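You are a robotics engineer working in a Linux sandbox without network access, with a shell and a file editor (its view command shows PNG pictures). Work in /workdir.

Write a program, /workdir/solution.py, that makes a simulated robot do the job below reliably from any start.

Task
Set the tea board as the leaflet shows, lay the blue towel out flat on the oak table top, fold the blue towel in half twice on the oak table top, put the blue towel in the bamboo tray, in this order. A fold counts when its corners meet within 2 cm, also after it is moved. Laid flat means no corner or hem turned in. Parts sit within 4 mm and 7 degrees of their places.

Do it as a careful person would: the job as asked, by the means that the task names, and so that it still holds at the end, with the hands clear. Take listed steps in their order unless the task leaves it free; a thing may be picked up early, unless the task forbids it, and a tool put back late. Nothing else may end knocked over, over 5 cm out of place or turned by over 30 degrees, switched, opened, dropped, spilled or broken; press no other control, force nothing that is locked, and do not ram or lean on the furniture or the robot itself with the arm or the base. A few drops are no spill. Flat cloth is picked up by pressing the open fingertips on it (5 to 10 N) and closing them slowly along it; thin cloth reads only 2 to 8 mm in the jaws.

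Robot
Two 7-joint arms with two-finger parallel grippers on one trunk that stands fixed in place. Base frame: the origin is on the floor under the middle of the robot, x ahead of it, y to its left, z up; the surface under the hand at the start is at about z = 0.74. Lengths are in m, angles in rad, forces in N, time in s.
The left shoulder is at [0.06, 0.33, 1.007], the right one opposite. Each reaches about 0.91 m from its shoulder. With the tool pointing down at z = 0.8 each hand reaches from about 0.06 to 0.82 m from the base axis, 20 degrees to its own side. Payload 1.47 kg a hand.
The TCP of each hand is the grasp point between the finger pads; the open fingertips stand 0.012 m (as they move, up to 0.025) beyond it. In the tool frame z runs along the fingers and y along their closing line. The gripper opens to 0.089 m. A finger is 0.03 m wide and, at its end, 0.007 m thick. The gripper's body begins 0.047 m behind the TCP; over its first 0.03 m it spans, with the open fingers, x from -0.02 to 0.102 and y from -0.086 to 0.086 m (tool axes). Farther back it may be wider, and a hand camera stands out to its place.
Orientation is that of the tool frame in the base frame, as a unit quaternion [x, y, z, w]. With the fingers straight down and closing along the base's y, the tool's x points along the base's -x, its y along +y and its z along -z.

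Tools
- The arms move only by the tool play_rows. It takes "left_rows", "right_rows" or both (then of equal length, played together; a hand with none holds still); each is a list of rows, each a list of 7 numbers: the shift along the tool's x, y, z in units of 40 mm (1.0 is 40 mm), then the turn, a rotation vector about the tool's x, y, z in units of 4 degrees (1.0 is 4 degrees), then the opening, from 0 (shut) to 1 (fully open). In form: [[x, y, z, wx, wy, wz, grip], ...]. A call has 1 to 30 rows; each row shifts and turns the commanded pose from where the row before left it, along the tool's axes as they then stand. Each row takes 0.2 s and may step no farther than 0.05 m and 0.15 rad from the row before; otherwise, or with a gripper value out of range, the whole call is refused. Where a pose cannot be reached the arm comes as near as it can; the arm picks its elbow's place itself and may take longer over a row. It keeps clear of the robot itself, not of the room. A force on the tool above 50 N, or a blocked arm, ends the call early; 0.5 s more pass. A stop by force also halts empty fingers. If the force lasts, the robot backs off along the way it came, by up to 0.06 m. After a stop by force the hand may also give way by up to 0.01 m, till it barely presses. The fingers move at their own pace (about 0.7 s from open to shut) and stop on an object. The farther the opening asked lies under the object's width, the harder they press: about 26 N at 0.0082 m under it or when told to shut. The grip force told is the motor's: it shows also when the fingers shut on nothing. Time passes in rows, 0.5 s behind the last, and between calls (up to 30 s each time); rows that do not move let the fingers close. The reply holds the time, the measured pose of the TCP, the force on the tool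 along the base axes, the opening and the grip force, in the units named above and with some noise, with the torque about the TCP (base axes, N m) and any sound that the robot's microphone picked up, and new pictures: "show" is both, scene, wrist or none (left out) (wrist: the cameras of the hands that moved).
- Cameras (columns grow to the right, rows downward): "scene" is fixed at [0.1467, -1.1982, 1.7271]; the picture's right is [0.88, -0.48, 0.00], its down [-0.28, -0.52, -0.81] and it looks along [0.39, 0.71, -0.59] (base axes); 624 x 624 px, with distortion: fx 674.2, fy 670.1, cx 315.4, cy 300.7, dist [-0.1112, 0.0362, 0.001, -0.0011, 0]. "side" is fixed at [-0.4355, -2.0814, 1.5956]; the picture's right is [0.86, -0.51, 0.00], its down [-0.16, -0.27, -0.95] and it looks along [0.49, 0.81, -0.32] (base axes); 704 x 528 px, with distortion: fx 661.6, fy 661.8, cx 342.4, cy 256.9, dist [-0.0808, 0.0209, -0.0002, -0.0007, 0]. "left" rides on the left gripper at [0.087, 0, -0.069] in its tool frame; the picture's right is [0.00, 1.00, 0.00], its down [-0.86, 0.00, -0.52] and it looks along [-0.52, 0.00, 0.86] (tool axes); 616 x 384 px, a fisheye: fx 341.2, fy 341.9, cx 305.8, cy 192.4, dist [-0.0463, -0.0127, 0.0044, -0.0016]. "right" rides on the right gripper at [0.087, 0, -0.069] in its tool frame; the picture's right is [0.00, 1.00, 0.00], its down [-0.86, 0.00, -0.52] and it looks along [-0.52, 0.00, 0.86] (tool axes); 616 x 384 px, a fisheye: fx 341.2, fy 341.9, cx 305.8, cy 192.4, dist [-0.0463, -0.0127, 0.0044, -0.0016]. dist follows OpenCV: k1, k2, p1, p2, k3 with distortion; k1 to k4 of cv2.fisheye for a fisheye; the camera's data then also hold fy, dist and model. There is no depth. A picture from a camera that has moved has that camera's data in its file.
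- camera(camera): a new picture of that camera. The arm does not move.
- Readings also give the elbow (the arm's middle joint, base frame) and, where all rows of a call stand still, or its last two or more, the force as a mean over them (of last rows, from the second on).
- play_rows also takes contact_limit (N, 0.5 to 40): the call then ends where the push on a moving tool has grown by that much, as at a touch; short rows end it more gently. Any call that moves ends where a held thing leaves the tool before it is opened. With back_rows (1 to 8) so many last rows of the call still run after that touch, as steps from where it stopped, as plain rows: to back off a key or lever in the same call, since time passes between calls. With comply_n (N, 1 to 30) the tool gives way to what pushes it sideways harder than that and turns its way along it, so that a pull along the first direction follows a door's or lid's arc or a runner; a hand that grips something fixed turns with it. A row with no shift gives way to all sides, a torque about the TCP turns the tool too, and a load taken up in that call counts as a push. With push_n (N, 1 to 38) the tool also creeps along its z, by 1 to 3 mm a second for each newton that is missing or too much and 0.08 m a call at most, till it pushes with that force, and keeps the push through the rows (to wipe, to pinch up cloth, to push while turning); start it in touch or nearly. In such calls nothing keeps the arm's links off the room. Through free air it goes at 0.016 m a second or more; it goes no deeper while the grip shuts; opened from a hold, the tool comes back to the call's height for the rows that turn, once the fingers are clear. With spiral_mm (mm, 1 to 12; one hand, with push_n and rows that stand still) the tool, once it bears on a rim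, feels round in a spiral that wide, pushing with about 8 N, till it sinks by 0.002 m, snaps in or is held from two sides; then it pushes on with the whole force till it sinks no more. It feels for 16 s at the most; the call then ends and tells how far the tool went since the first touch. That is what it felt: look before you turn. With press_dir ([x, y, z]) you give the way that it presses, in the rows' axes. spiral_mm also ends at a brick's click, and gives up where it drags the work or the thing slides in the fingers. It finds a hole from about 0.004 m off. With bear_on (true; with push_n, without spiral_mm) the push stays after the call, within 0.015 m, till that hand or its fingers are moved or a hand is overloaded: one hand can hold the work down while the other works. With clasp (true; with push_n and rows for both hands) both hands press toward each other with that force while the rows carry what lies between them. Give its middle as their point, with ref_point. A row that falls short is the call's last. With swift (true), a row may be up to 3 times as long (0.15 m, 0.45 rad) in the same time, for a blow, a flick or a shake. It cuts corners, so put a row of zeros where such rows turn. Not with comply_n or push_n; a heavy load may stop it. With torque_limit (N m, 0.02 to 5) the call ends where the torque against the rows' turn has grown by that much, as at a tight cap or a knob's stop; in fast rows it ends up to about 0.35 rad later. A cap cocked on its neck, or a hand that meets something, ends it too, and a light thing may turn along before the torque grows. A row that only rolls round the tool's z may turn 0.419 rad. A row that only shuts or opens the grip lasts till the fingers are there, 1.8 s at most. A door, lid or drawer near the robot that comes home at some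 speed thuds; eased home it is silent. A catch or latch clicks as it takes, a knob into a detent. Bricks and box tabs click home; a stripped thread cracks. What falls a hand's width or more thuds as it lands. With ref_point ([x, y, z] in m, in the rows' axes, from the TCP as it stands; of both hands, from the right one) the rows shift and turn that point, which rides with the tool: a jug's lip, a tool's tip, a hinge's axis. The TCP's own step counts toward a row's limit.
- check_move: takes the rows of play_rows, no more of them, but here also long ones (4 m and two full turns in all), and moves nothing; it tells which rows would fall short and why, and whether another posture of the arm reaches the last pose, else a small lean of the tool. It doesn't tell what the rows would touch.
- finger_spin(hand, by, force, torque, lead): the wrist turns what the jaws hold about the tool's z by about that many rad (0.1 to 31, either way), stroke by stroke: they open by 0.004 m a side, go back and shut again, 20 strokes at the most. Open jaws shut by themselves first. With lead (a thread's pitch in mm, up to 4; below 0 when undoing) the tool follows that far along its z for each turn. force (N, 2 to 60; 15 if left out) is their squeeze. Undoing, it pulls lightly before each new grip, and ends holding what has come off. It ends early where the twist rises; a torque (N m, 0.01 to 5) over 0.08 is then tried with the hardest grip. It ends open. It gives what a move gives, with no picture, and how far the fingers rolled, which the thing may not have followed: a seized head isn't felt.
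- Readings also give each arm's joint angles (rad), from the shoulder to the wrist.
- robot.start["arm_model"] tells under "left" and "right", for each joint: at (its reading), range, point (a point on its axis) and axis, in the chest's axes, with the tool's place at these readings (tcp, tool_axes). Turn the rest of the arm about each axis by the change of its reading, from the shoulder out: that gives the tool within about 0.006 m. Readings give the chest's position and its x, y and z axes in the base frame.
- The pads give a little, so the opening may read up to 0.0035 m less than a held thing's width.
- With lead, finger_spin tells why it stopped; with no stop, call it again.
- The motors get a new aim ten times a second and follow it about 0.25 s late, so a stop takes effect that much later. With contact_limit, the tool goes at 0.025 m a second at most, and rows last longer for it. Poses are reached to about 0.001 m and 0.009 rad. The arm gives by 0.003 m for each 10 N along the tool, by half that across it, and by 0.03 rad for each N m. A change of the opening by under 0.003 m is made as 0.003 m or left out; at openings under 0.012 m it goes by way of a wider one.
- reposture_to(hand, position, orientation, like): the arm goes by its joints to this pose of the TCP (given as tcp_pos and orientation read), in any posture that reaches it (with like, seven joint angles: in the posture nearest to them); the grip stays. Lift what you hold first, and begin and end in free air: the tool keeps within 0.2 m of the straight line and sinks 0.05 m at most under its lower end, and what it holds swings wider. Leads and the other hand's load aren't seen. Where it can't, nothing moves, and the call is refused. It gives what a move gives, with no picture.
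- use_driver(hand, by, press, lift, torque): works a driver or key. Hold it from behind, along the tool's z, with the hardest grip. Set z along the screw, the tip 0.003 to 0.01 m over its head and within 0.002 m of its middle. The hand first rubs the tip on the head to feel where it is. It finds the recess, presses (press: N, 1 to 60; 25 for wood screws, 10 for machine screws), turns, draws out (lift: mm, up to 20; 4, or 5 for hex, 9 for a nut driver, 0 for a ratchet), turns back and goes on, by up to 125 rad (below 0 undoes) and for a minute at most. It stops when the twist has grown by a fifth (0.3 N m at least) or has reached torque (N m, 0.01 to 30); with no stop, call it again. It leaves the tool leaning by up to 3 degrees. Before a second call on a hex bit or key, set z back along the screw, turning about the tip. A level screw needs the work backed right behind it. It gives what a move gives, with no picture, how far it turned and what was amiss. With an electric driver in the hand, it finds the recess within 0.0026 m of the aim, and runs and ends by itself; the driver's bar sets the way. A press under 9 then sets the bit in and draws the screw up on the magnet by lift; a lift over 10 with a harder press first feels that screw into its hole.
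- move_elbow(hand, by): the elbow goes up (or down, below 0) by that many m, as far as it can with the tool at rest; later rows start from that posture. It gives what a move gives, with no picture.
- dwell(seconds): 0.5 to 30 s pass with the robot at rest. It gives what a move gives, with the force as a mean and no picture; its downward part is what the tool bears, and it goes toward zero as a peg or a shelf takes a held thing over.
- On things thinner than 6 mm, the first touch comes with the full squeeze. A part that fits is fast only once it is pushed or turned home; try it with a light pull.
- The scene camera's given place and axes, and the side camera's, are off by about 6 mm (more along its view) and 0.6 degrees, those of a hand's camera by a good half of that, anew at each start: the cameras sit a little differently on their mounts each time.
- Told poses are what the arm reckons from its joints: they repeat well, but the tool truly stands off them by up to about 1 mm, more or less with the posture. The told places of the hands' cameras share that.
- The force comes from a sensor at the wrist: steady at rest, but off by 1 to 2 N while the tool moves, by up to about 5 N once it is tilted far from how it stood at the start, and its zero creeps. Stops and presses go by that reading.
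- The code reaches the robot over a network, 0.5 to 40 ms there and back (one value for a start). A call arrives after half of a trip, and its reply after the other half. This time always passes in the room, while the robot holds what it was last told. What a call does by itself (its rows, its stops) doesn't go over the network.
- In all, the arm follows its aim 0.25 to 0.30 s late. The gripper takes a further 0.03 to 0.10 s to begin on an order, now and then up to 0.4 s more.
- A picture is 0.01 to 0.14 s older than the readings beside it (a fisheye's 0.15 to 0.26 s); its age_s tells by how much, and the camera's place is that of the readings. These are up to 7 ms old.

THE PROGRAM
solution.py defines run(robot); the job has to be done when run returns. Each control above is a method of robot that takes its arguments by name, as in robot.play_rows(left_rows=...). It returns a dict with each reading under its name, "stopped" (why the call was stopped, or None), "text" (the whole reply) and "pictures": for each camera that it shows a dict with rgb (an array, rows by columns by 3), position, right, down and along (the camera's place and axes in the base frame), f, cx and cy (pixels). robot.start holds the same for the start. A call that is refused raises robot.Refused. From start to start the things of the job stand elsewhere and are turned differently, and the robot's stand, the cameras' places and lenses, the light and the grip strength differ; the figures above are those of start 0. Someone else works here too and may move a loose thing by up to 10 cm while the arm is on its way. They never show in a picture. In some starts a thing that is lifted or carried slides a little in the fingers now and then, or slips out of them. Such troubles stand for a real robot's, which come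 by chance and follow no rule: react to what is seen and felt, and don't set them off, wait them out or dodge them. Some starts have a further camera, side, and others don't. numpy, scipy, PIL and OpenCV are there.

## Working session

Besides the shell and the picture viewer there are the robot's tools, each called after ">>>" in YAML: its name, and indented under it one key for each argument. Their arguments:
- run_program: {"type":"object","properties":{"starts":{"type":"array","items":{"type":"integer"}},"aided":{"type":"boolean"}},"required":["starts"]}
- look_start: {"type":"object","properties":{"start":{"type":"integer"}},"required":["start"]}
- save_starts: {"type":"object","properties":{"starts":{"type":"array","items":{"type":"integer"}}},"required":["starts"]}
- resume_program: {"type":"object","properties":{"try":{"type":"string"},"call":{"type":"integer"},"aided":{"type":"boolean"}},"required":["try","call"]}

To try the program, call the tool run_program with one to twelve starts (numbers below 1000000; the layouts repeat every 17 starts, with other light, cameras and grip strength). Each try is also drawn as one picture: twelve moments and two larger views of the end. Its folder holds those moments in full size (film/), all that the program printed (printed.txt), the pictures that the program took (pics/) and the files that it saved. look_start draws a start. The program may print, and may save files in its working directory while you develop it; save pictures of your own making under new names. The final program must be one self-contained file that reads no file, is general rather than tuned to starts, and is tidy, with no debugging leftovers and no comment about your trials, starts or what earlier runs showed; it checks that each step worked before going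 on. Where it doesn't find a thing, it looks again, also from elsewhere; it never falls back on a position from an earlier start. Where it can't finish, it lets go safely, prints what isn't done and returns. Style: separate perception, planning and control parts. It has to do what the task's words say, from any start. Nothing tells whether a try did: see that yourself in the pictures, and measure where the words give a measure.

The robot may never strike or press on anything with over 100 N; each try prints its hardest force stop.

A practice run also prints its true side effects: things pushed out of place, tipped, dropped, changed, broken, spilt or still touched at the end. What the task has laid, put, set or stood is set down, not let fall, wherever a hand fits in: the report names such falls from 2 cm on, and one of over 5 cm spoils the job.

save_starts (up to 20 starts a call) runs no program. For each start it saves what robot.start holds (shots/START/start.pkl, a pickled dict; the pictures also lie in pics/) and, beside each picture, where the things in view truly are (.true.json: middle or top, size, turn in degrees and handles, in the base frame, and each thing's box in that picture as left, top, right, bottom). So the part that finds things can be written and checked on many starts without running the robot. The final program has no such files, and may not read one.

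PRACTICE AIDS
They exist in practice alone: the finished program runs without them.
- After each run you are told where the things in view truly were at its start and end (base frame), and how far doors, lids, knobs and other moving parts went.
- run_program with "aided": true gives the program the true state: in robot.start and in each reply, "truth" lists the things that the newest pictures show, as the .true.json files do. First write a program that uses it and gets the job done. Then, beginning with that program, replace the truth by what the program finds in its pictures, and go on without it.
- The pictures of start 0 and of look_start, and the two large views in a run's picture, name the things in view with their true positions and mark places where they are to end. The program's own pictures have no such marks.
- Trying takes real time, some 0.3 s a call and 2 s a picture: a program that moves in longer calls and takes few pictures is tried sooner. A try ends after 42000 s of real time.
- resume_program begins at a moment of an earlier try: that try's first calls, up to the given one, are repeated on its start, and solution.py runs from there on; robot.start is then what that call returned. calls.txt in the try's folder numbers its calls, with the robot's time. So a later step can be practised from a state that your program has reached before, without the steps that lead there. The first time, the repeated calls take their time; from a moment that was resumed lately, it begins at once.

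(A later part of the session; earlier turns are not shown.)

```bash
cd /workdir; cat parts/00_head.py parts/10_geometry.py parts/20_view.py
```

```text
"""Set the tea board, then spread the towel, fold it twice and put it in the tray.

The file has four parts: geometry, perception (pictures -> places), planning
(places -> poses) and control (poses -> motion), followed by the job itself.
Lengths are in metres, angles in radians, places in the robot's base frame.
"""
import itertools
import math
from dataclasses import dataclass, field, replace

import cv2
import numpy as np
from scipy import ndimage, optimize
from scipy.spatial.transform import Rotation


# ---------------------------------------------------------------- geometry

TOOL_DOWN = np.diag([-1.0, 1.0, -1.0])
CAMERA_IN_TOOL = np.array([0.087, 0.0, -0.069])
CAMERA_TILT = 0.543                 # between the hand camera's axis and the fingers
CAMERA_AXES = np.array([[0.0, 1.0, 0.0], [-math.cos(CAMERA_TILT), 0.0, -math.sin(CAMERA_TILT)],
                        [-math.sin(CAMERA_TILT), 0.0, math.cos(CAMERA_TILT)]])      # right, down, along
MAX_OPENING = 0.089
SHOULDER = {"left": np.array([0.06, 0.33, 1.007]), "right": np.array([0.06, -0.33, 1.007])}
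OTHER = {"left": "right", "right": "left"}
UP = np.array([0.0, 0.0, 1.0])


def norm(v):
    return float(np.linalg.norm(v))


def unit(v):
    return np.asarray(v, float) / max(norm(v), 1e-9)


def heading(angle):
    return np.array([math.cos(angle), math.sin(angle)])


def angle_of(v):
    return math.atan2(v[1], v[0])


def left_of(v):
    return np.array([-v[1], v[0]])


def wrap(angle, period=2 * math.pi):
    return (angle + period / 2) % period - period / 2


def turned(points, angle):
    c, s = math.cos(angle), math.sin(angle)
    return np.asarray(points, float) @ np.array([[c, s], [-s, c]])


def at(xy, z):
    """Points of the plane, lifted to the height z."""
    xy = np.asarray(xy, float)[..., :2]
    return np.concatenate([xy, np.broadcast_to(z, xy.shape[:-1])[..., None]], -1)


@dataclass
class Pose:
    """A tool pose. With no lean the fingers point down; yaw is not wrapped.

    At yaw 0 the jaws close along y and the camera is on the robot's side.
    lean is the way that the fingers swing out, its length the angle.
    """
    p: np.ndarray
    yaw: float
    lean: np.ndarray = field(default_factory=lambda: np.zeros(2))

    @property
    def axes(self):
        swing = Rotation.from_rotvec([self.lean[1], -self.lean[0], 0.0])
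        return (swing * Rotation.from_euler("z", self.yaw)).as_matrix() @ TOOL_DOWN

    @staticmethod
    def from_axes(p, axes, yaw_near):
        lean = unit(axes[:2, 2]) * math.acos(np.clip(-axes[2, 2], -1, 1))
        twist = Pose(p, 0.0, lean).axes.T @ axes
        yaw = -math.atan2(twist[1, 0], twist[0, 0])
        return Pose(np.array(p, float), yaw_near + wrap(yaw - yaw_near), lean)

    def toward(self, other, t):
        return Pose(self.p + t * (other.p - self.p), self.yaw + t * (other.yaw - self.yaw),
                    self.lean + t * (other.lean - self.lean))

    def at_height(self, z):
        return replace(self, p=at(self.p, z))

    def shifted(self, by):
        return replace(self, p=self.p + by)


def finger_reach(opening):
    """How far the fingertips stand beyond the TCP; they swing out as they close."""
    return float(np.interp(opening, [0.0, 0.03, 0.05, 0.07, MAX_OPENING], [0.025, 0.0248, 0.0228, 0.0185, 0.012]))


# ---------------------------------------------------------------- perception: pictures

class View:
    """One picture of a hand camera, with its lens model and colours relative to the oak."""

    def __init__(self, picture, pose, opening, mount):
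        self.told_axes, self.told_place = CAMERA_AXES @ pose.axes.T, pose.p + pose.axes @ CAMERA_IN_TOOL
        self.focal = np.array([picture["f"], picture.get("fy", picture["f"])])
        self.middle = np.array([picture["cx"], picture["cy"]])
        self.lens = np.array(picture["dist"], float)
        self.remount(mount)
        self.rgb = np.asarray(picture["rgb"], np.float32)
        self.clear = self._clear_of_fingers(opening)
        logs = np.log(cv2.GaussianBlur(self.rgb, (0, 0), 0.6) + 6)
        tones = np.dstack([logs[..., 1], logs[..., 0] - logs[..., 1], logs[..., 1] - logs[..., 2]])
        self.tones = (tones - self._oak_tone(tones)).astype(np.float32)

    def remount(self, mount):
        """Corrects the told place by a shift and a turn along the camera's own axes."""
        self.place = self.told_place + mount[:3] @ self.told_axes
        self.axes = Rotation.from_rotvec(mount[3:]).as_matrix() @ self.told_axes

    def project(self, points):
        return self._through_lens((np.asarray(points, float) - self.place) @ self.axes.T)

    def sample(self, points, image=None):
        """The tones (lightness, red over green, green over blue) at points, and which are in view."""
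        pixels = self.project(points).astype(np.float32)
        shape = pixels.shape[:-1]
        grid = pixels.reshape(-1, shape[-1] if shape else 1, 2)
        image = self.tones if image is None else image
        values = cv2.remap(image, grid, None, cv2.INTER_LINEAR, borderMode=cv2.BORDER_REPLICATE)
        seen = cv2.remap(self.clear, grid, None, cv2.INTER_NEAREST)
        return values.reshape(shape + image.shape[2:]), seen.reshape(shape) > 0

    def slide_to(self, points, z):
        """Moves points along their lines of sight to the height z."""
        rays = np.asarray(points, float) - self.place
        return self.place + rays * ((z - self.place[2]) / rays[..., 2])[..., None]

    def _through_lens(self, q):
        r = np.maximum(np.hypot(q[..., 0], q[..., 1]), 1e-9)
        angle = np.minimum(np.arctan2(r, q[..., 2]), 1.4)
        bent = angle * np.polyval([*self.lens[3::-1], 1.0], angle * angle)
        return q[..., :2] * (bent / r)[..., None] * self.focal + self.middle

    def _clear_of_fingers(self, opening):
        height, width = self.rgb.shape[:2]
        clear = np.zeros((height, width), np.uint8)
        clear[2:-2, 2:-2] = 1
        rows, columns = np.mgrid[:height, :width]
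        clear[np.hypot(columns - self.middle[0], rows - self.middle[1]) > 335] = 0
        tip = finger_reach(opening)
        for side in (-1, 1):
            for thick, low, high in ((0.009, tip + 0.002, tip - 0.03), (0.013, tip - 0.012, tip - 0.04),
                                     (0.03, tip - 0.032, tip - 0.07)):
                corners = np.array(list(itertools.product(
                    (-0.017, 0.018), side * (opening / 2 + np.array([-0.002, thick])), (low, high))))
                pixels = self._through_lens((corners - CAMERA_IN_TOOL) @ CAMERA_AXES.T)
                cv2.fillConvexPoly(clear, cv2.convexHull(np.round(pixels).astype(np.int32)), 0)
        return clear

    def _oak_tone(self, tones):
        """The commonest strongly yellow-brown tone of the picture."""
        usable = tones[self.clear > 0][::7]
        warm = usable[(usable[:, 1] + usable[:, 2] > 0.3) & (usable[:, 2] > 0.5 * usable[:, 1])
                      & (usable[:, 1] > 0)]
        warm = warm if len(warm) > 100 else usable
        warm = warm[warm[:, 0] >= np.percentile(warm[:, 0], 30)]
        return np.median(warm[warm[:, 2] >= np.percentile(warm[:, 2], 30)], axis=0)
```

```bash
cd /workdir; cat parts/75_cloth_hands.py parts/80_towel.py
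```

```text
# ---------------------------------------------------------------- control: hands on the towel

class ClothHands:
    """Pinches the towel with one hand or two, moves it by the fingertips and lets go of it."""

    EMPTY = 0.0007          # jaws that close to less than this hold nothing
    FIRM = 0.0013           # and to less than this, too little
    ASIDE = 0.22            # how far outward a hand waits that has nothing to do

    def __init__(self, station):
        self.station, self.arms, self.z = station, station.arms, station.z
        self.hands = []

    def tips(self, hand):
        pose = self.arms.pose(hand)
        return pose.p + TIP * pose.axes[:, 2]

    def middle(self):
        return np.mean([self.tips(hand) for hand in self.hands], axis=0)

    def yaws(self):
        return {hand: self.arms.pose(hand).yaw for hand in SHOULDER}

    def holding(self):
        return [hand for hand in self.hands if self.arms.opening(hand) > self.EMPTY]

    def approach(self, grasp, shut=False):
        """Brings the hands over their holds; a hand that has none gets out of the way."""
        poses = {hand: hold.pose(grasp.yaws[hand], self.z).shifted(0.07 * UP) for hand, hold in grasp.holds.items()}
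        openings = {hand: 0.0 if shut else hold.opening for hand, hold in grasp.holds.items()}
        if len(poses) == 1:
            other = OTHER[next(iter(poses))]
            return self.station.travel({**poses, other: self.station.home(other, self.ASIDE)}, openings, rest=1, ceiling=0.15)
        across = poses["left"].p - poses["right"].p
        more = unit(across) * max(0.0, 0.26 - norm(across)) / 2 + 0.055 * UP
        wide = {"left": poses["left"].shifted(more), "right": poses["right"].shifted(more * [-1, -1, 1])}
        return self.station.travel(wide, openings, ceiling=0.15) and \
            self.arms.move({hand: [pose] for hand, pose in poses.items()}, speed=0.15, rest=1)

    def touch_down(self, poses):
        """Lowers the hands to poses in which the fingertips would be on the table; False if something is in the way."""
        self.hands = list(poses)
        if not self.arms.move({hand: [pose.shifted(0.028 * UP)] for hand, pose in poses.items()}, speed=0.12):
            return False
        self.arms.move({hand: [pose.shifted(0.004 * UP)] for hand, pose in poses.items()}, speed=0.025, contact_limit=8)
        return all(self.arms.pose(hand).p[2] < pose.p[2] + 0.018 for hand, pose in poses.items())

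    def pinch(self, grasp, pinned=False):
        """Presses the open fingertips down and shuts them slowly; True if every hand has cloth.
        If pinned, the inner fingertip keeps its place and the outer one pushes all layers up to it."""
        if not self.touch_down({hand: hold.pose(grasp.yaws[hand], self.z) for hand, hold in grasp.holds.items()}):
            return False
        hold = max(grasp.holds.values(), key=lambda hold: hold.opening)
        self.arms.jaws(dict.fromkeys(self.hands, 0.0), rows=round(hold.opening / 0.0068), before=3, after=1, push_n=7,
                       shift=at(heading(hold.inward) * pinned * (hold.opening / 2 - 0.004), 0.0))
        return all(self.FIRM < self.arms.opening(hand) and self.tips(hand)[2] < self.z + 0.018 for hand in self.hands)

    def smooth(self, grasp):
        """Presses the shut fingertips on the cloth and opens them, which draws out a crease."""
        (hand, hold), = grasp.holds.items()
        if self.touch_down({hand: middle_hold(hold.point, hold.inward, 0.0).pose(grasp.yaws[hand], self.z)}):
            self.arms.jaws({hand: hold.opening}, rows=round(hold.opening / 0.008), before=3, after=1, push_n=5)
        self.arms.go(hand, self.arms.pose(hand).shifted(0.06 * UP), speed=0.1)
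        self.hands = []

    def carry(self, way, turns=None, leans=None, slack=0.0, speed=0.2, **options):
        """Takes the point between the fingertips along a way; turns and leans, if given, are the
        hands' at each stop. True if it got there with the cloth in all hands."""
        paths = {}
        for hand in self.hands:
            offset, yaw = (self.tips(hand) - self.middle())[:2], self.arms.pose(hand).yaw
            paths[hand] = [fingertips_at(hand, place + at(turned(offset - slack / 2 * unit(offset), turn), 0.0), yaw + turn, lean)
                           for place, turn, lean in zip(way, turns or [0.0] * len(way), leans or [(0, 0)] * len(way))]
        return self.arms.move(paths, speed=speed, **options) and self.holding() == self.hands

    def stretch(self, most):
        """Draws the hands apart until the cloth is taut."""
        apart = norm(self.tips("left") - self.tips("right"))
        if apart < most - 0.004:
            self.carry([self.middle()], slack=apart - most, speed=0.014, contact_limit=2.5)

    def hang(self, lay, turn, speed):
        """Lifts the cloth and turns it on the way to the start of the lay."""
        start, first = self.middle(), lay.track()[0] + self.z * UP
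        high = at(lay.middle if lay.length > 0.75 * SIDE else start, first[2])
        rise = [start + 0.04 * UP, at((2 * start + high) / 3, self.z + 0.62 * (high[2] - self.z)), high]
        shares = (0.25, 0.5, 0.75, 1.0)
        return self.carry(rise + [high + share * (first - high) for share in shares],
                          [0, 0, 0] + [share * turn for share in shares], slack=0.003, speed=speed, rest=2)

    def lay_down(self, lay, speed):
        return self.carry(lay.track() + self.z * UP, leans=lay.leans(), slack=0.004, speed=speed, rest=1)

    def set_down(self, place):
        """Brings held cloth down on the table as it comes, as near to a place as the arms allow."""
        for share in (1.0, 0.5, 0.0):
            here = self.middle()
            over = here + share * (at(place, min(here[2], self.z + 0.22)) - here)
            if here[2] > self.z + 0.035 and self.holding():
                self.hands = self.holding()
                self.carry([over, at(over, self.z + 0.025)], speed=0.12)

    def let_go(self, way=None):
        """Opens the jaws and lifts them, drawing them off the cloth along a way."""
        away = np.zeros(2) if way is None else heading(way)
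        self.arms.jaws(dict.fromkeys(self.hands, 0.05 if way is None else 0.03), rows=2)
        poses = {hand: self.arms.pose(hand) for hand in self.hands}
        self.arms.move({hand: [fingertips_at(hand, self.tips(hand) + by, pose.yaw, pose.lean)
                               for by in (at(0.03 * away, 0.018), at(0.035 * away, 0.07))]
                        for hand, pose in poses.items()}, speed=0.1)
        self.hands = []

# ---------------------------------------------------------------- the job: the towel

class Towel:
    """Spreads the towel, folds it twice and lays it in the tray. The right hand does the looking."""

    LOOKOUTS = ((0.42, 0.16), (0.4, -0.2), (0.3, 0.2), (0.55, 0.1), (0.45, -0.45))
    SPREADS = 20

    def __init__(self, station, tea):
        self.station, self.arms, self.tea, self.z = station, station.arms, tea, station.z
        self.hands = ClothHands(station)
        self.tray = self.around = None
        self.place = tea.towel[:, :2].mean(0) if len(tea.towel) else np.array(self.LOOKOUTS[0])
        self.creases = []
        self.misses = 0

    # -- looking

    def view_of(self, place):
        """A picture from high over a place, with the left hand out of it."""
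        bearing = angle_of(place - SHOULDER["right"][:2])
        reach = min(norm(place - SHOULDER["right"][:2]) - 0.07, 0.6)
        pose = looking_at(at(SHOULDER["right"][:2] + reach * heading(bearing), self.z), 0.45, bearing - math.pi, 0.6)
        aside = np.array([0.36, np.clip(place[1] + 0.36, 0.45, 0.65), self.z + 0.28])
        self.station.travel({"right": pose, "left": Pose(aside, allowed_yaw("left", aside, self.arms.pose("left").yaw))},
                            {"right": MAX_OPENING}, rest=2, ceiling=0.15)
        view = self.station.view("right")
        self.station.table.add(view, self.z)
        return view

    def find_tray(self):
        for place in ([] if self.tray is None else [self.tray.middle]) + [np.array(place) for place in self.LOOKOUTS]:
            found = find_tray(self.view_of(place), self.z)
            if found:
                self.tray = found
                return
        raise Unfinished("the tray was not found")

    def look(self):
        """The towel as it lies now; the tray and the free room are brought up to date as well."""
        lookouts = iter(self.LOOKOUTS)
        for _ in range(len(self.LOOKOUTS) + 3):
            view = self.view_of(self.place)
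            cloth = Cloth(view, self.z, self.place)
            moved, self.place = norm(cloth.middle - self.place), cloth.middle
            if cloth.whole or (cloth.found and moved < 0.02):
                break
            if not cloth.found:
                self.place = np.array(next(lookouts, self.LOOKOUTS[0]))
        if not cloth.found:
            raise Unfinished("the towel was not found")
        if self.tray is None or fit_tray(view, self.tray, self.z).quality < 0.6:
            self.tray = find_tray(view, self.z) or self.tray
        if self.tray is None:
            self.find_tray()
        self.station.table.add_under(cloth.grid[cloth.mask][::5])
        self.tea.towel = np.zeros((0, 3))
        self.around = Surroundings(self.station.table, self.tea.board, self.tray, self.tea.clutter(), self.z)
        return cloth

    # -- handling

    def wider(self):
        """A pinch that has missed is tried again with the jaws a little wider."""
        return 0.007 * (self.misses % 3)

    def still_there(self, grasp, cloth):
        """Whether the hands, over their holds, see the towel where it was."""
        radius, leeway = (0.14, 0.008) if cloth.frame else (0.045, 0.018)
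        return all(cloth.moved(self.station.view(hand), hold.point, radius, self.z) < leeway for hand, hold in grasp.holds.items())

    def take(self, grasp, cloth, pinned=False):
        if self.hands.approach(grasp) and self.still_there(grasp, cloth):
            if self.hands.pinch(grasp, pinned):
                self.misses = 0
                return True
            self.hands.let_go()
            self.creases += [(hold.point, hold.inward) for hold in grasp.holds.values()]
        self.misses += 1
        return False

    def hang_and_lay(self, grasp, lay, speed, taut=False):
        """Lays the held towel down. True if it went as planned; if not, it is still put on the table."""
        hands = self.hands
        done = hands.hang(lay, grasp.turn, speed)
        if done and taut:
            hands.stretch(SIDE - 0.02)
        done = done and hands.holding() == hands.hands and hands.lay_down(lay, speed)
        if len(hands.holding()) == 1 < len(hands.hands):
            hands.hands = hands.holding()
            empty = OTHER[hands.hands[0]]
            self.station.travel({empty: self.station.home(empty, hands.ASIDE)})
            if hands.middle()[2] > self.z + 0.2:
                lay = plan_tip_lay(self.around, hands.hands[0]) or lay
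                hands.lay_down(lay, speed)
        hands.set_down(lay.middle)
        self.creases = [(hands.tips(hand)[:2], lay.way + math.pi) for hand in hands.hands]
        self.place = lay.middle
        hands.let_go(lay.way)
        return done

    def smooth(self, cloth):
        strokes, self.creases = plan_strokes(cloth.frame, self.creases), []
        for stroke in strokes:
            grasp = plan_stroke(stroke, self.around, self.hands.yaws())
            if grasp and self.hands.approach(grasp, shut=True):
                self.hands.smooth(grasp)
        return bool(strokes)

    # -- the steps

    def spread(self):
        """Hangs the towel from what can be taken of it and lays it down again until it lies open,
        then smooths it."""
        best, stalled, smoothed = 0.0, 0, 0
        for _ in range(self.SPREADS):
            cloth = self.look()
            if cloth.is_flat() and not self.creases:
                return cloth
            if cloth.is_open() and smoothed < 2 and self.smooth(cloth):
                smoothed += 1
                continue
            if not self.misses:
                stalled = 0 if cloth.area > best + 0.004 or cloth.area > 0.8 * SIDE ** 2 else stalled + 1
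                best = max(best, cloth.area)
            planners = (plan_two_hand_spread, plan_one_hand_spread)
            if stalled >= 2 or self.misses >= 3:
                planners, best, stalled = planners[::-1], 0.0, 0
            plans = (planner(cloth, self.around, self.hands.yaws(), 0.036 + self.wider()) for planner in planners)
            plan = next(filter(None, plans), None)
            if plan is None:
                raise Unfinished("the towel lies where it cannot be taken")
            if self.take(plan[0], cloth):
                self.hang_and_lay(*plan, speed=0.2, taut=len(plan[0].holds) == 2)
                smoothed = 0
        raise Unfinished("the towel did not come flat")

    OPENINGS = [0.06, 0.06, 0.045]
    PINNED = True

    def first_fold(self, cloth):
        plan = plan_first_fold(cloth, self.around, self.hands.yaws(), self.OPENINGS[0] + self.wider())
        return plan and self.take(plan[0], cloth) and self.hang_and_lay(*plan, speed=0.11)

    def second_fold(self, cloth):
        plan = plan_second_fold(cloth, self.around, self.hands.yaws(), self.OPENINGS[1] + self.wider(), self.tray)
        self.spine = plan and plan[1].way
        return plan and self.take(plan[0], cloth) and self.hang_and_lay(*plan, speed=0.11)

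    def stow(self, cloth):
        plan = plan_stow(cloth, self.spine, self.around, self.hands.yaws(), self.OPENINGS[2] + self.wider(), self.tray)
        return plan and self.take(plan[0], cloth, pinned=self.PINNED) and self.hang_and_lay(*plan, speed=0.11)
```

```bash
cd /workdir; cat parts/44_cloth_plan.py
```

```text
# ---------------------------------------------------------------- planning: handling the towel

TIP = finger_reach(0.0)
EASY_STRETCH, FULL_STRETCH = 0.6, 0.635


@dataclass
class Hold:
    """Where the fingertips land: one lies depth inward from point, the other an opening behind it.
    With a tilt the hand leans, so that a fingertip beside the cloth bears too."""
    point: np.ndarray
    inward: float
    depth: float
    opening: float
    tilt: float = 0.0

    def pose(self, yaw, z):
        middle = self.point + heading(self.inward) * (self.depth - self.opening / 2)
        pose = Pose(at(middle, z), yaw, heading(self.inward) * self.tilt)
        return pose.shifted(-finger_reach(self.opening) * pose.axes[:, 2])


def edge_hold(point, inward, depth, tilt=0.03):
    return Hold(point, inward, depth, depth + 0.012, tilt)


def middle_hold(point, way, opening):
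    return Hold(point, way, opening / 2, opening)


@dataclass
class Lay:
    """A place for cloth of some length, and the way along which the hands drag it there.
    At the end they lean by lean, with the fingers pointing back along the cloth."""
    middle: np.ndarray
    way: float
    length: float
    lean: float = 0.0
    merit: float = 0.0
    floor: float = 0.0

    HELD = 0.028            # of the length, in the jaws
    SLIDE = 0.075

    def track(self):
        """The way of the fingertips, or of the point between them, with heights over the table.
        It sinks slowly while the lower hem touches down, so that this trails and isn't tucked under."""
        free, last = self.length - self.HELD, self.length / 2 - self.HELD
        first = last - free - self.SLIDE
        stops = ((first, free + 0.028), (first + 0.028, free), (first + 0.078, free - 0.012), (first + 0.133, free - 0.032),
                 (last - 0.025, 0.05), (last, 0.014))
        return np.array([at(self.middle + ahead * heading(self.way), self.floor + height) for ahead, height in stops])

    def leans(self):
        return [-share * self.lean * heading(self.way) for share in (0.0, 0.0, 0.0, 0.2, 0.7, 1.0)]

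    def across(self):
        """From the right hand to the left one."""
        side = left_of(heading(self.way))
        return side if side[1] > 0 else -side

    def places(self, hands, stop, z):
        """Where each hand's fingertips are at a stop of the track."""
        half = at(self.across() * (SIDE / 2 - 0.02), 0.0) * (len(hands) == 2)
        return {hand: self.track()[stop] + z * UP + (half if hand == "left" else -half) for hand in hands}


@dataclass
class Grasp:
    """Holds for one hand or both, the yaws to take them at, and how far the hands turn afterward."""
    holds: dict
    yaws: dict
    turn: float
    merit: float


class Surroundings:
    """The bare table that the towel may lie on, and the things that the hands must keep clear of."""

    def __init__(self, table, board, tray, clutter, z):
        self.z = z
        rim, outs = tray.rim(41)
        self.clutter = np.vstack([clutter] + [at(rim + side * 0.003 * outs, z + TRAY_RIM) for side in (-1, 1)])
        self.inland = table.inland()
        on_board = np.all(abs(turned(MAP_GRID - board.middle[:2], -board.yaw)) < BOARD_SIZE / 2, -1)
        free = table.surface() & (self.inland > 0.005) & ~on_board & (tray.beyond(MAP_GRID) > 0.003)
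        self.room = (ndimage.distance_transform_edt(free) - ndimage.distance_transform_edt(~free) - 0.5) * MAP_STEP

    def room_at(self, points):
        """How far points are from anything but bare table."""
        return self.room[map_cells(points)]

    def inland_at(self, points):
        return self.inland[map_cells(points)]


def fingertips_at(hand, place, yaw, lean=(0.0, 0.0)):
    """The pose with the shut fingertips at a place, leaning outward if the arm needs that."""
    outward = unit(place[:2] - SHOULDER[hand][:2])
    for angle in np.arange(0.0, 1.2, 0.05):
        pose = Pose(place, yaw, np.asarray(lean) + outward * angle)
        pose = pose.shifted(-TIP * pose.axes[:, 2])
        if arm_stretch(hand, pose) < EASY_STRETCH + 0.03 * (place[2] < 0.8):
            break
    return pose


def hand_points(pose, opening):
    """Points all over a hand, as clutter for the other one."""
    shares = np.array(list(itertools.product((0, 0.5, 1), (0, 1), (0, 0.5, 1))))
    local = np.vstack([low + shares * (high - low) for low, high in hand_boxes(opening)])
    return pose.p + np.vstack([local, local * [1, -1, 1]]) @ pose.axes.T


def arms_apart(places):
    """How far the right arm stays to the right of the left hand, and the left arm to the left of the right one."""
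    gaps = []
    for hand, side in (("right", 1), ("left", -1)):
        arm, other = places[hand] - SHOULDER[hand][:2], places[OTHER[hand]] - SHOULDER[hand][:2]
        beyond = other @ unit(arm) > norm(arm)
        gaps.append(norm(other - arm) if beyond else side * other @ left_of(unit(arm)))
    return min(gaps)


def plan_lay(around, hands, length, width, ways, lean=0.0):
    """The best place to lay a cloth that hangs from the hands, dragging it along one of the ways.
    With no width, it hangs from a tip. It stays over the table all the while, in case it slips."""
    half, along = length / 2, np.linspace(0, 1, 7)[:, None]
    edge = np.array([[half, 0], [half, width / 2], [-half, width / 2], [-half, 0]] if width else
                    [[half, 0], [half, 0.03], [-0.3 * half, 0.11], [-half, 0.02]])
    shape = np.vstack([a + along * (b - a) for a, b in zip(edge, edge[1:])])
    shape = np.vstack([shape, shape * [1, -1], shape * [1, 0]])
    slid = shape[shape[:, 0] < -0.9 * half] - [Lay.SLIDE, 0.0]
    middles = MAP_GRID[::2][around.room[::2] > 0.07]
    lays = []
    for way in ways if len(middles) else ():
        hung = middles[:, None] + turned(slid, way)
        room = np.hstack([around.room_at(middles[:, None] + turned(shape, way)), around.room_at(hung) + 0.03])
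        merit = (-10 * np.mean(np.maximum(0.05 - room, 0) ** 2, 1) / 0.05 - 4 * np.maximum(0.008 - room.min(1), 0)
                 - np.maximum(0.05 - around.inland_at(hung).min(1), 0))
        lay = Lay(np.zeros(2), way, length)
        for stop, limit, swing in ((0, 0.66 - 0.5 * (length - SIDE), 0.0), (-1, 0.67, 0.2 * lean)):
            for hand, place in lay.places(hands, stop, 0.0).items():
                reach = np.linalg.norm(middles + place[:2] + swing * heading(way) - SHOULDER[hand][:2], axis=1)
                merit -= np.maximum(reach - limit, 0.22 + swing - reach).clip(0) + 0.02 * reach / len(hands)
        best = int(np.argmax(merit))
        lays.append(Lay(middles[best], way, length, lean, merit[best] - 0.02 * abs(math.sin(way)) * (len(hands) == 2)))
    return max(lays, key=lambda lay: lay.merit, default=None)


def plan_grasp(holds, around, yaws_now, turn=0.0, lay=None):
    """The best yaws for holds, such that the hands still fit when they have turned by turn and
    stand at the end of the lay. The merit is the least room; None if there is none."""
    def options(hand):
        hold, found = holds[hand], []
        for yaw in wrap(hold.inward + math.pi / 2, math.pi) + math.pi * np.arange(-3, 4):
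            first = last = hold.pose(yaw, around.z)
            if lay:
                last = fingertips_at(hand, lay.places(holds, -1, around.z)[hand], yaw + turn, lay.leans()[-1])
            if all(allowed_yaw(hand, pose.p, pose.yaw) == pose.yaw for pose in (first, last)):
                room = min(3 * hand_room(first, hold.opening, around.clutter) - 0.009,
                           3 * hand_room(last, 0.035, around.clutter) - 0.009, FULL_STRETCH - arm_stretch(hand, first))
                found.append((first, last, room))
        return found

    best = None
    for choice in itertools.product(*map(options, holds)):
        room = min(0.03, *(room for _, _, room in choice))
        if len(choice) == 2:
            opening = max(hold.opening for hold in holds.values())
            room = min(room, *(hand_room(choice[0][k], opening, hand_points(choice[1][k], opening)) - 0.012 for k in (0, 1)))
        yaws = {hand: first.yaw for hand, (first, _, _) in zip(holds, choice)}
        merit = room - 0.0005 * sum(abs(yaws[hand] - yaws_now[hand]) for hand in holds)
        if room > 0 and (best is None or merit > best.merit):
            best = Grasp(holds, yaws, turn, merit)
    return best


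# ---------------------------------------------------------------- planning: spreading the towel

def hold_at(cloth, index, depth):
    index %= len(cloth.outline)
    return edge_hold(cloth.outline[index], angle_of(cloth.inward[index]), depth)


def corner_holds(cloth, corner, side, depth):
    """Holds on one side of a corner (0 is the counterclockwise one), each with its worth."""
    for inset, worth in ((0.018, 1.0), (0.032, 0.8)):
        place = corner.point + (inset + 0.8 * corner.missing) * corner.sides[side]
        point = cloth.outline[np.argmin(np.linalg.norm(cloth.outline - place, axis=1))]
        yield edge_hold(point, angle_of(corner.sides[side]) + (math.pi / 2, -math.pi / 2)[side], depth), worth


def hold_pairs(cloth, depth):
    """Pairs of holds as (worth, hold, hold, whether both are at corners). Hung from the two ends
    of a hem the towel comes flat; from a corner and another place it shows that corner's neighbour."""
    def is_direct(first, last):
        way = cloth.stretch(first, last)
        return len(way) * cloth.PACE < 1.15 * norm(cloth.outline[way[0]] - cloth.outline[way[-1]]) + 0.02

    straight = np.exp(-(ndimage.maximum_filter1d(abs(cloth.bends(7)), 11, mode="wrap") / 0.7) ** 2)
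    for a, b in itertools.permutations(cloth.corners, 2):
        apart, direct = norm(a.point - b.point), is_direct(a.index, b.index)
        if 0.14 < apart < SIDE + 0.02:
            worth = a.chance * b.chance * (1.0 if direct else 0.55) * min(1.0, 0.2 + 3 * apart)
            for (first, x), (second, y) in itertools.product(corner_holds(cloth, a, 0, depth), corner_holds(cloth, b, 1, depth)):
                yield worth * x * y, first, second, direct and apart > SIDE - 0.04
    for corner, side in itertools.product(cloth.corners, (0, 1)):
        for index in range(0, len(cloth.outline), 6):
            ends = (corner.index, index) if side == 0 else (index, corner.index)
            way, apart = cloth.stretch(*ends), norm(cloth.outline[index] - corner.point)
            if 0.14 < apart < SIDE and len(way) < 0.55 * len(cloth.outline):
                on_hem = cloth.hem[way].mean() * cloth.hem[index] * is_direct(*ends)
                worth = (corner.chance * straight[index] * (0.08 + 0.14 * cloth.level[index] + 1.5 * apart * on_hem)
                         * min(1.0, 0.3 / (len(way) * cloth.PACE)))
                for first, x in corner_holds(cloth, corner, side, depth):
                    yield worth * x, first, hold_at(cloth, index, depth), False


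def plan_two_hand_spread(cloth, around, yaws_now, depth):
    """A grasp and a lay that drags the cloth after the hands without turning it over; or None."""
    lays, best, best_worth = {}, None, 0.015
    for worth, a, b, whole_hem in sorted(hold_pairs(cloth, depth), key=lambda pair: -pair[0])[:150]:
        for right, left in ((a, b), (b, a)):
            across = left.point - right.point
            if worth <= best_worth or unit(across)[1] < -0.35 or arms_apart({"left": left.point, "right": right.point}) < 0.13:
                continue
            way = 0.0 if (cloth.middle - right.point) @ left_of(across) > 0 else math.pi
            if (way, whole_hem) not in lays:
                lays[way, whole_hem] = plan_lay(around, list(SHOULDER), SIDE if whole_hem else SIDE + 0.04, SIDE,
                                                way + np.radians(np.arange(-20, 21, 5)))
            lay = lays[way, whole_hem]
            if lay is None:
                continue
            turn = wrap(angle_of(lay.across()) - angle_of(across))
            grasp = plan_grasp({"right": right, "left": left}, around, yaws_now, turn, lay)
            merit = grasp and worth * (0.85 + 5 * grasp.merit) * (1 - 0.1 * abs(turn)) * math.exp(2 * lay.merit)
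            if grasp and merit > best_worth:
                best, best_worth = (grasp, lay), merit
    return best


def plan_turn(hand, hold, facing, lay, around, yaws_now):
    """A grasp for one hand, which then turns what faces one way into the way of the lay; or None."""
    turn = wrap(lay.way - facing)
    grasps = [plan_grasp({hand: hold}, around, yaws_now, choice, lay) for choice in (turn, turn - math.copysign(2 * math.pi, turn))]
    return max(filter(None, grasps), key=lambda grasp: grasp.merit - 0.003 * abs(grasp.turn), default=None)


def best_plan(plans):
    return max((plan for plan in plans if plan[0]), default=None,
               key=lambda plan: plan[0].merit + plan[1].merit - 0.004 * abs(plan[0].turn))


def plan_tip_lay(around, hand):
    return plan_lay(around, [hand], 1.3 * SIDE, 0.0, np.radians(np.arange(0, 360, 15)))


def plan_one_hand_spread(cloth, around, yaws_now, depth):
    """Like plan_two_hand_spread, for one hand: hung from one tip, all of the cloth comes loose."""
    holds = [(worth * (0.2 + corner.chance + max(0.0, corner.sides[0] @ corner.sides[1])), hold)
             for corner in cloth.corners for side in (0, 1) for hold, worth in corner_holds(cloth, corner, side, depth)]
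    holds += [(0.1 * cloth.level[index], hold_at(cloth, index, depth)) for index in range(0, len(cloth.outline), 12)]
    lays = {hand: plan_tip_lay(around, hand) for hand in SHOULDER}
    for _, hold in sorted(holds, key=lambda entry: -entry[0]):
        plan = best_plan((plan_turn(hand, hold, angle_of(hold.point - cloth.middle), lay, around, yaws_now), lay)
                         for hand, lay in lays.items() if lay)
        if plan:
            return plan
    return None


def plan_strokes(frame, creases):
    """Where to smooth an open towel: across the creases (place and way) that pinches have left,
    and out along the diagonal at other corners that look short. The holds are the strokes' ends."""
    strokes, creases = [], list(creases)
    for corner, gap, after, before in zip(frame.corners, frame.gaps, np.roll(frame.corners, -1, 0), np.roll(frame.corners, 1, 0)):
        sides = np.array([unit(after - corner), unit(before - corner)])
        ways = [way for place, way in creases if norm(place - corner) < 0.06]
        creases = [(place, way) for place, way in creases if norm(place - corner) >= 0.06]
        if ways and gap < 0.012:
            inward, along = sides if abs(sides[0] @ heading(ways[0])) > 0.7 else sides[::-1]
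            strokes.append(middle_hold(corner + 0.036 * inward + 0.016 * along, angle_of(inward), 0.07))
        elif gap > 0.006:
            strokes.append(middle_hold(corner + 0.048 * unit(sides.sum(0)), angle_of(sides.sum(0)), 0.085))
    return strokes + [middle_hold(place + 0.02 * heading(way), way, 0.07) for place, way in creases]


def plan_stroke(stroke, around, yaws_now):
    grasps = [plan_grasp({hand: stroke}, around, yaws_now) for hand in SHOULDER]
    return max(filter(None, grasps), default=None,
               key=lambda grasp: grasp.merit - 0.05 * norm(stroke.point - SHOULDER[next(iter(grasp.holds))][:2]))


# ---------------------------------------------------------------- planning: folding and stowing
# The towel is folded by pinching up its middle line: the halves hang side by side and are laid down together.

FOLD_LEAN = 0.6


def plan_first_fold(cloth, around, yaws_now, opening):
    """A grasp on both ends of a middle line of the flat towel, and a lay; or None."""
    lay = plan_lay(around, list(SHOULDER), SIDE / 2, SIDE, np.radians(np.arange(-20, 21, 5)), FOLD_LEAN)
    plans = []
    for edge in (0, 1) if lay else ():
        lines = [cloth.frame.between(edge, share) for share in (0.085, 0.915)]
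        right, left = sorted((middle_hold(cloth.halfway(a, b), angle_of(b - a), opening) for a, b in lines),
                             key=lambda hold: hold.point[1])
        if arms_apart({"left": left.point, "right": right.point}) > 0.13:
            turn = wrap(angle_of(lay.across()) - angle_of(left.point - right.point))
            plans.append((plan_grasp({"right": right, "left": left}, around, yaws_now, turn, lay), lay))
    return best_plan(plans)


def plan_second_fold(cloth, around, yaws_now, opening, tray):
    """A grasp on the middle of the once folded towel, and a lay for the hand that is nearer to the tray."""
    a, b = cloth.frame.between(int(np.argmin(cloth.frame.sides[:2])), 0.5)
    hold = middle_hold(cloth.halfway(a, b), angle_of(b - a), opening)
    for hand in sorted(SHOULDER, key=lambda hand: norm(tray.middle - SHOULDER[hand][:2])):
        lays = [plan_lay(around, [hand], SIDE / 2, SIDE / 2, [way], FOLD_LEAN) for way in np.radians(np.arange(-90, 91, 15))]
        plan = best_plan((plan_turn(hand, hold, hold.inward + side, lay, around, yaws_now), lay)
                         for lay in filter(None, lays) for side in (0.0, math.pi))
        if plan:
            return plan
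    return None


def plan_stow(cloth, spine, around, yaws_now, depth, tray):
    """A grasp on the last fold, which is the edge that faces the way spine, and a lay in the tray."""
    corners = cloth.frame.corners
    a, b = max(zip(corners, np.roll(corners, -1, 0)), key=lambda edge: -left_of(unit(edge[1] - edge[0])) @ heading(spine))
    hold = edge_hold((a + b) / 2, angle_of(left_of(b - a)), depth, 0.09)
    plans = []
    for hand, way in itertools.product(SHOULDER, tray.yaw + np.arange(4) * math.pi / 2):
        lay = Lay(tray.middle, way, SIDE / 2, 0.45, floor=TRAY_FLOOR + 0.003)
        wrist = tray.middle + 0.17 * heading(way)
        lay.merit = (min(0.0, around.inland_at(lay.track()[0]) - 0.03) + min(0.0, norm(wrist - SHOULDER[hand][:2]) - 0.27))
        if max(norm(place[:2] - SHOULDER[hand][:2]) for place in (wrist, lay.track()[0])) < 0.68:
            plans.append((plan_turn(hand, hold, hold.inward + math.pi, lay, around, yaws_now), lay))
    return best_plan(plans)
```

```bash
cd /workdir; cat parts/24_table_sight.py parts/25_tray_sight.py parts/26_cloth_sight.py
```

```text
# ---------------------------------------------------------------- perception: the table

MAP_LOW, MAP_HIGH, MAP_STEP = (0.1, -0.8), (1.05, 0.8), 0.005
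MAP_GRID = plane_grid(MAP_LOW, MAP_HIGH, MAP_STEP)


def map_cells(points):
    cells = np.round((np.asarray(points)[..., :2] - MAP_LOW) / MAP_STEP).astype(int)
    return tuple(np.moveaxis(np.clip(cells, 0, np.array(MAP_GRID.shape[:2]) - 1), -1, 0))


def biggest_patch(mask):
    labels, count = ndimage.label(mask)
    return labels == 1 + np.argmax(np.bincount(labels.ravel())[1:]) if count else mask


class TableMap:
    """Where bare table top has been seen, and where something else."""

    def __init__(self):
        self.top = np.zeros(MAP_GRID.shape[:2], bool)
        self.seen = np.zeros_like(self.top)
        self.oak, self.other = np.zeros(self.top.shape), np.zeros(self.top.shape)

    def add(self, view, z):
        tones, seen = view.sample(at(MAP_GRID, z))
        seen &= np.linalg.norm(MAP_GRID - view.place[:2], axis=-1) < 1.3 * (view.place[2] - z)
        oak = biggest_patch(ndimage.binary_opening((is_oak(tones) > 0.5) & seen, np.ones((3, 3))))
        self.top |= oak
        self.seen |= seen
        self.oak += oak
        self.other += seen & ~oak & (is_blue(tones) < 0.5)

    def add_under(self, points):
        """Counts in the table under something that stands on it."""
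        covered = np.zeros_like(self.top)
        covered[map_cells(points)] = True
        self.top |= ndimage.binary_dilation(covered, np.ones((5, 5)))

    def inland(self):
        """How far each place lies inside the table's near edge and its two ends. The floor can
        look like oak in one picture, but it does not end along a straight line in all of them."""
        share = (self.oak + 1e-3) / (self.oak + self.other + 2e-3)
        drops = -np.dstack([ndimage.gaussian_filter(share, 1.5, order=order) for order in ((1, 0), (0, 1))])
        known = ndimage.binary_erosion(self.seen, np.ones((7, 7)))
        places = MAP_GRID - MAP_GRID[self.oak > self.other].mean(0)

        def edge(out, among):
            offsets = np.round(places[among] @ out / MAP_STEP).astype(int).clip(0)
            steps = np.bincount(offsets, drops[among] @ out * (offsets > 0), 1)
            return steps.max(), out, np.argmax(steps) * MAP_STEP - places @ out

        _, out, inside = max((edge(heading(angle), known) for angle in np.radians(np.arange(160, 200.1, 0.5))),
                             key=lambda found: found[0])
        ends = [edge(side * left_of(out), known & (abs(inside - 0.1) < 0.1)) for side in (-1, 1)]
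        return np.min([inside] + [distance for strength, _, distance in ends if strength > 3], axis=0)

    def surface(self):
        """The table top with the gaps closed that things on it leave."""
        padded = np.pad(biggest_patch(self.top), 12)
        closed = ndimage.binary_closing(padded, np.ones((21, 21)))
        return ndimage.binary_fill_holes(closed)[12:-12, 12:-12]

    def backdrop(self, z):
        """Points of what leans at the far side of the table: the leaflet, or the wall."""
        surface, points = self.surface(), []
        rises = np.arange(0.0, 0.28, 0.015)
        for j in range(0, surface.shape[1], 2):
            on = np.flatnonzero(surface[:, j])
            if len(on) < 30:
                continue
            ends = np.flatnonzero(~surface[:, j] & self.seen[:, j] & (np.arange(len(surface)) > on[29]))
            if len(ends):
                points.append(at(MAP_GRID[ends[0], j] + rises[:, None] * [0.48, 0.0], z + rises))
        return np.vstack(points) if points else np.zeros((0, 3))


def towel_points(views, z):
    """Points over the towel, as high as a crumpled one may stand."""
    blue, bare = np.zeros(MAP_GRID.shape[:2], bool), np.zeros(MAP_GRID.shape[:2], bool)
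    for view in views:
        tones, seen = view.sample(at(MAP_GRID, z + 0.01))
        blue |= seen & (is_blue(tones) > 0.5)
        bare |= seen & (is_oak(tones) > 0.5)
    cloth = ndimage.binary_closing(blue & ~bare, np.ones((3, 3)))
    cloth = biggest_patch(ndimage.binary_opening(cloth, np.ones((3, 3))))
    heights = np.minimum(0.06, 0.01 + 2.0 * MAP_STEP * ndimage.distance_transform_edt(cloth))
    return at(MAP_GRID[cloth], z + heights[cloth])


# ---------------------------------------------------------------- perception: the tray

TRAY_HALF, TRAY_RIM, TRAY_FLOOR = 0.1, 0.022, 0.005


@dataclass
class Tray:
    middle: np.ndarray
    yaw: float
    quality: float = 0.0

    def rim(self, count=30):
        """Points along the middle of the rim, and the ways out from them."""
        outs = np.repeat(turned(spokes(4), self.yaw), count, axis=0)
        along = np.tile(np.linspace(-1, 1, count), 4)[:, None] * turned(outs, math.pi / 2)
        return self.middle + TRAY_HALF * (outs + along), outs

    def beyond(self, points):
        """How far points lie outside the rim; negative inside."""
        return np.max(abs(turned(np.asarray(points)[..., :2] - self.middle, -self.yaw)), -1) - TRAY_HALF


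def rim_contrast(view, points, outs, z):
    """How much lighter wood is at points than beside them, where a wall would face the camera."""
    toward = np.sign(np.sum((view.place[:2] - points) * outs, -1, keepdims=True))
    (top, seen), (wall, seen_too) = (view.sample(at(points + toward * outs * by, z + TRAY_RIM)) for by in (0.0, 0.0055))
    wooden = (np.minimum(top[..., 2], wall[..., 2]) > -0.14) & (np.maximum(top[..., 1], wall[..., 1]) < 0.11)
    usable = seen & seen_too & (np.minimum(top[..., 2], wall[..., 2]) > -0.3)
    return np.tanh((top[..., 0] - wall[..., 0]) / 0.15) * (wooden & usable), usable


def fit_tray(view, tray, z, least=30):
    """Measures a tray near where it was; its quality is the share of the rim in view that fits."""
    def contrast(values):
        return rim_contrast(view, *Tray(values[:2], values[2]).rim(), z)

    guess = np.array([*tray.middle, tray.yaw])
    values = optimize.minimize(lambda v: 50 * norm((v - guess) * [1, 1, 0.1]) - contrast(v)[0].sum(), guess, method="Nelder-Mead",
                               options={"initial_simplex": guess + np.vstack([np.zeros(3), np.diag([0.003, 0.003, 0.02])]),
                                        "xatol": 2e-4, "fatol": 0.05}).x
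    found, usable = contrast(values)
    return Tray(values[:2], values[2], float(np.sum(found > 0.25) / max(usable.sum(), least)))


def find_tray(view, z):
    """The tray, if most of it is in the picture."""
    step = 0.003
    grid = plane_grid(view.place[:2] - 0.55, view.place[:2] + 0.55, step)
    patch = plane_grid((-0.141, -0.141), (0.142, 0.142), step)
    candidates = []
    for yaw in np.radians(np.arange(-45, 45, 3.75)):
        score = 0.0
        for out in turned(np.eye(2), yaw):
            lines = (abs(abs(patch @ out) - TRAY_HALF) < 0.6 * step) & (abs(patch @ left_of(out)) < TRAY_HALF)
            contrast = rim_contrast(view, grid, out, z)[0].astype(np.float32)
            score = score + cv2.filter2D(contrast, -1, (lines / lines.sum()).astype(np.float32), borderType=cv2.BORDER_CONSTANT)
        i, j = np.unravel_index(np.argmax(score), score.shape)
        candidates.append(Tray(grid[i, j], yaw, score[i, j] / 2))
    best = fit_tray(view, max(candidates, key=lambda tray: tray.quality), z, 85)
    return best if best.quality > 0.75 else None


# ---------------------------------------------------------------- perception: the towel

SIDE = 0.295
CHECK = SIDE / 6            # from one stripe to the next


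@dataclass
class Corner:
    """Where two straight stretches of the outline meet; sides are their ways from there."""
    index: int
    point: np.ndarray
    sides: np.ndarray
    missing: float          # how far the cloth stays short of the point
    chance: float           # that it is one of the towel's own four


@dataclass
class Frame:
    """The four straight edges of a spread or folded towel. Corners go counterclockwise; gaps tell
    how far the cloth stays short of each, and ragged how far the outline strays from the edges."""
    corners: np.ndarray
    gaps: np.ndarray
    ragged: float

    @property
    def sides(self):
        return np.linalg.norm(np.roll(self.corners, -1, 0) - self.corners, axis=1)

    def between(self, edge, share):
        """The ends of a line from an edge to the opposite one, at a share of that edge's length."""
        a, b, c, d = np.roll(self.corners, -edge, 0)
        return a + share * (b - a), d + share * (c - d)


class Cloth:
    """The towel as one picture shows it, mapped onto the plane of the table."""

    STEP = 0.0015
    PACE = 0.002            # between the points of the outline

    def __init__(self, view, z, near):
        self.low = np.asarray(near[:2]) - 0.36
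        self.grid = plane_grid(self.low, self.low + 0.72, self.STEP)
        self.tones, self.seen = view.sample(at(self.grid, z + 0.002))
        blue = ndimage.binary_opening(self.seen & (self.tones[..., 2] < -0.6), np.ones((2, 2)))
        pale = self.seen & (self.tones[..., 2] < -0.25) & (ndimage.distance_transform_edt(~blue) * self.STEP < 0.012)
        self.mask = ndimage.binary_fill_holes(biggest_patch(ndimage.binary_opening(pale, np.ones((3, 3)))))
        self.area = self.mask.sum() * self.STEP ** 2
        self.found = self.area > 0.003
        self.whole = self.found and bool(self.seen[ndimage.binary_dilation(self.mask, np.ones((5, 5)))].all())
        self.middle = self.grid[self.mask].mean(0) if self.found else np.asarray(near[:2])
        if self.found:
            self.red = self.tones[..., 0] + self.tones[..., 1]
            inside = ndimage.distance_transform_edt(self.mask) * self.STEP > 0.0095
            self.slopes = [ndimage.gaussian_filter(self.red, 1.0, order=order) * inside for order in ((1, 0), (0, 1))]
            self.outline = self._outline()
            self.along = self._chords(-7, 7)
            self.inward = turned(self.along, math.pi / 2)
            self.hem, self.level = self._look_inward()
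            self.corners = self._corners()
            self.frame = self._frame()

    def at(self, image, points):
        cells = (np.asarray(points) - self.low) / self.STEP
        return ndimage.map_coordinates(image, np.moveaxis(cells, -1, 0), order=1, mode="nearest")

    def stretch(self, first, last):
        """The indices of the outline from first to last, counterclockwise."""
        return np.arange(first, first + (last - first) % len(self.outline) + 1) % len(self.outline)

    def bends(self, reach):
        """How far the outline turns to the left at each point, judged over reach points to either side."""
        before, after = self._chords(-reach, 0), self._chords(0, reach)
        return wrap(np.arctan2(after[:, 1], after[:, 0]) - np.arctan2(before[:, 1], before[:, 0]))

    def _chords(self, first, last):
        chords = np.roll(self.outline, -last, 0) - np.roll(self.outline, -first, 0)
        return chords / np.maximum(np.linalg.norm(chords, axis=1, keepdims=True), 1e-9)

    def _outline(self):
        """Evenly spaced points round the cloth, counterclockwise."""
        line = max(cv2.findContours(self.mask.astype(np.uint8), cv2.RETR_EXTERNAL, cv2.CHAIN_APPROX_NONE)[0], key=len)
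        line = ndimage.gaussian_filter1d(self.low + line[:, 0, ::-1] * self.STEP, 1.0, axis=0, mode="wrap")
        line = np.vstack([line, line[:1]])
        run = np.append(0, np.cumsum(np.linalg.norm(np.diff(line, axis=0), axis=1)))
        marks = np.arange(0, run[-1], self.PACE)
        return np.stack([np.interp(marks, run, line[:, k]) for k in (0, 1)], -1)

    def _look_inward(self):
        """How much each point of the outline looks like a hem, and how level the cloth lies there.

        The stripes meet a hem squarely and keep a check's width from it; at a fold they don't.
        Level cloth is of a deeper blue than sloping cloth.
        """
        points = self.outline[:, None] + np.linspace(0.011, 0.034, 9)[:, None] * self.inward[:, None]
        across = sum(self.at(slope, points) * self.inward[:, k:k + 1] for k, slope in enumerate(self.slopes))
        crossings = ndimage.uniform_filter1d((across ** 2).mean(1), 21, mode="wrap")
        depth = ndimage.minimum_filter(ndimage.uniform_filter(self.tones[..., 1] + self.tones[..., 2], 3), 5)
        deepest = np.percentile(depth[self.mask], 10)
        level = np.clip(1 - (self.at(depth, points) - deepest) / 0.35, 0, 1).mean(1)
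        return 1 / (1 + (crossings / 0.002) ** 2), ndimage.uniform_filter1d(level, 15, mode="wrap")

    def _corners(self):
        bends, count, corners = self.bends(16), len(self.outline), []
        for i in np.flatnonzero((bends == ndimage.maximum_filter1d(bends, 25, mode="wrap")) & (bends > 0.95)):
            arms = [self.outline[(i + sign * np.arange(6, 23)) % count] for sign in (1, -1)]
            sides = np.array([unit(arm[-5:].mean(0) - arm[:5].mean(0)) for arm in arms])
            angle = math.atan2(sides[1] @ left_of(sides[0]), sides[0] @ sides[1])
            if 0.4 < angle < 2.2:
                first, second = arms[0].mean(0), arms[1].mean(0)
                point = first + sides[0] * np.linalg.solve(sides.T, second - first)[0]
                missing = np.linalg.norm(self.outline - point, axis=1).min()
                corners.append(Corner(int(i), point, sides, missing, self._chance(point, sides, angle, missing)))
        return corners

    def _chance(self, point, sides, angle, missing):
        """The towel's own corners are square and sharp, stick far out, and are plain blue up to
        the first stripe."""
        patch = point + plane_grid((0, 0), (0.057, 0.057), 0.002) @ sides
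        red = self.at(self.red, patch)
        stripe = max(line[21:28].max() - line[6:17].max() for line in (red[:, 5:17].mean(1), red[5:17].mean(0)))
        pattern = np.hypot(*(self.at(slope, patch[5:16, 5:16]) for slope in self.slopes)).mean()
        out = norm(point - self.middle) / np.linalg.norm(self.outline - self.middle, axis=1).max()
        odds = (2.3 * stripe - 1.3 * math.log(pattern + 0.005) - 190 * missing - 2.1 * abs(angle - math.pi / 2)
                + 3.9 * out - 6.8)
        return 1 / (1 + math.exp(-odds))

    def _frame(self):
        """None, unless the cloth is roughly a rectangle."""
        box = cv2.boxPoints(cv2.minAreaRect((self.outline * 1000).astype(np.float32))).astype(float) / 1000
        box = box if (box[2] - box[1]) @ left_of(box[1] - box[0]) > 0 else box[::-1]
        if self.area < 0.8 * norm(box[1] - box[0]) * norm(box[2] - box[1]):
            return None
        normals, offsets = [], []
        for a, b in zip(box, np.roll(box, -1, 0)):
            inward = left_of(unit(b - a))
            on_edge = (abs((self.outline - (a + b) / 2) @ unit(b - a)) < 0.38 * norm(b - a)) & (self.inward @ inward > 0.6)
            if on_edge.sum() < 10:
                return None
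            line = cv2.fitLine(self.outline[on_edge].astype(np.float32), cv2.DIST_L1, 0, 1e-4, 1e-3).ravel().astype(float)
            normals.append(left_of(line[:2]) * np.sign(left_of(line[:2]) @ inward))
            offsets.append(normals[-1] @ line[2:])
        corners = np.array([np.linalg.solve([normals[i - 1], normals[i]], [offsets[i - 1], offsets[i]]) for i in range(4)])
        gaps = np.linalg.norm(self.outline[:, None] - corners, axis=-1).min(0)
        return Frame(corners, gaps, float(abs((self.outline @ np.transpose(normals) - offsets).min(1)).max()))

    def halfway(self, first, last):
        """The middle of the cloth itself between points on opposite hems. It lies at the edge
        of the middle stripe, on the side of the hem that has a stripe of its own."""
        way, middle = unit(last - first), (first + last) / 2
        band = np.linspace(-0.018, 0.018, 19)[:, None] * left_of(way)
        shifts = np.arange(-0.02, 0.0201, 0.0005)
        teeth = shifts[:, None] + CHECK * np.arange(-1, 2)
        stripes = np.median(self.at(self.red, middle + teeth[..., None, None] * way + band), -1).sum(1)
        stripe = shifts[np.argmax(ndimage.gaussian_filter1d(stripes, 5.0, mode="nearest"))]
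        blueness = self.tones[..., 0] - self.tones[..., 2]
        rim = np.arange(0.0, 0.0101, 0.001)[:, None, None] * way
        pale = [np.median(self.at(blueness, end + inward * rim + band), -1).max() for end, inward in ((first, 1), (last, -1))]
        return middle + (stripe + 0.003 * np.sign(pale[1] - pale[0])) * way

    def is_open(self):
        """Whether it lies in one layer, but for creases and curled corners."""
        return bool(self.whole and self.frame and self.area > 0.925 * SIDE ** 2 and self.frame.sides.min() > SIDE - 0.026
                    and self.frame.ragged < 0.017)

    def is_flat(self):
        return (self.is_open() and self.area > 0.97 * SIDE ** 2 and self.frame.sides.min() > SIDE - 0.011
                and max(self.frame.ragged, self.frame.gaps.max()) < 0.0075)

    def misfit(self, length, width):
        """How far it is from a rectangle of that size. A layer that is out of line adds to the size."""
        if not (self.whole and self.frame):
            return math.inf
        sides = self.frame.sides
        return max(self.frame.ragged / 2, min(abs(sides - np.roll([length, width] * 2, shift)).max() for shift in (0, 1)))

    def moved(self, view, place, radius, z):
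        """How far the outline round a place lies from where a closer view shows it."""
        near = np.linalg.norm(self.outline - place, axis=1) < radius
        offsets = np.arange(-0.02, 0.0201, 0.001)
        tones, seen = view.sample(at(self.outline[near, None] + offsets[:, None] * self.inward[near, None], z + 0.002))
        wrong = np.sum(((tones[..., 2] < -0.25) != (offsets > 0)) & seen, 1)[seen.mean(1) > 0.7] * 0.001
        return float(np.percentile(wrong, 65)) if len(wrong) else 0.0
```

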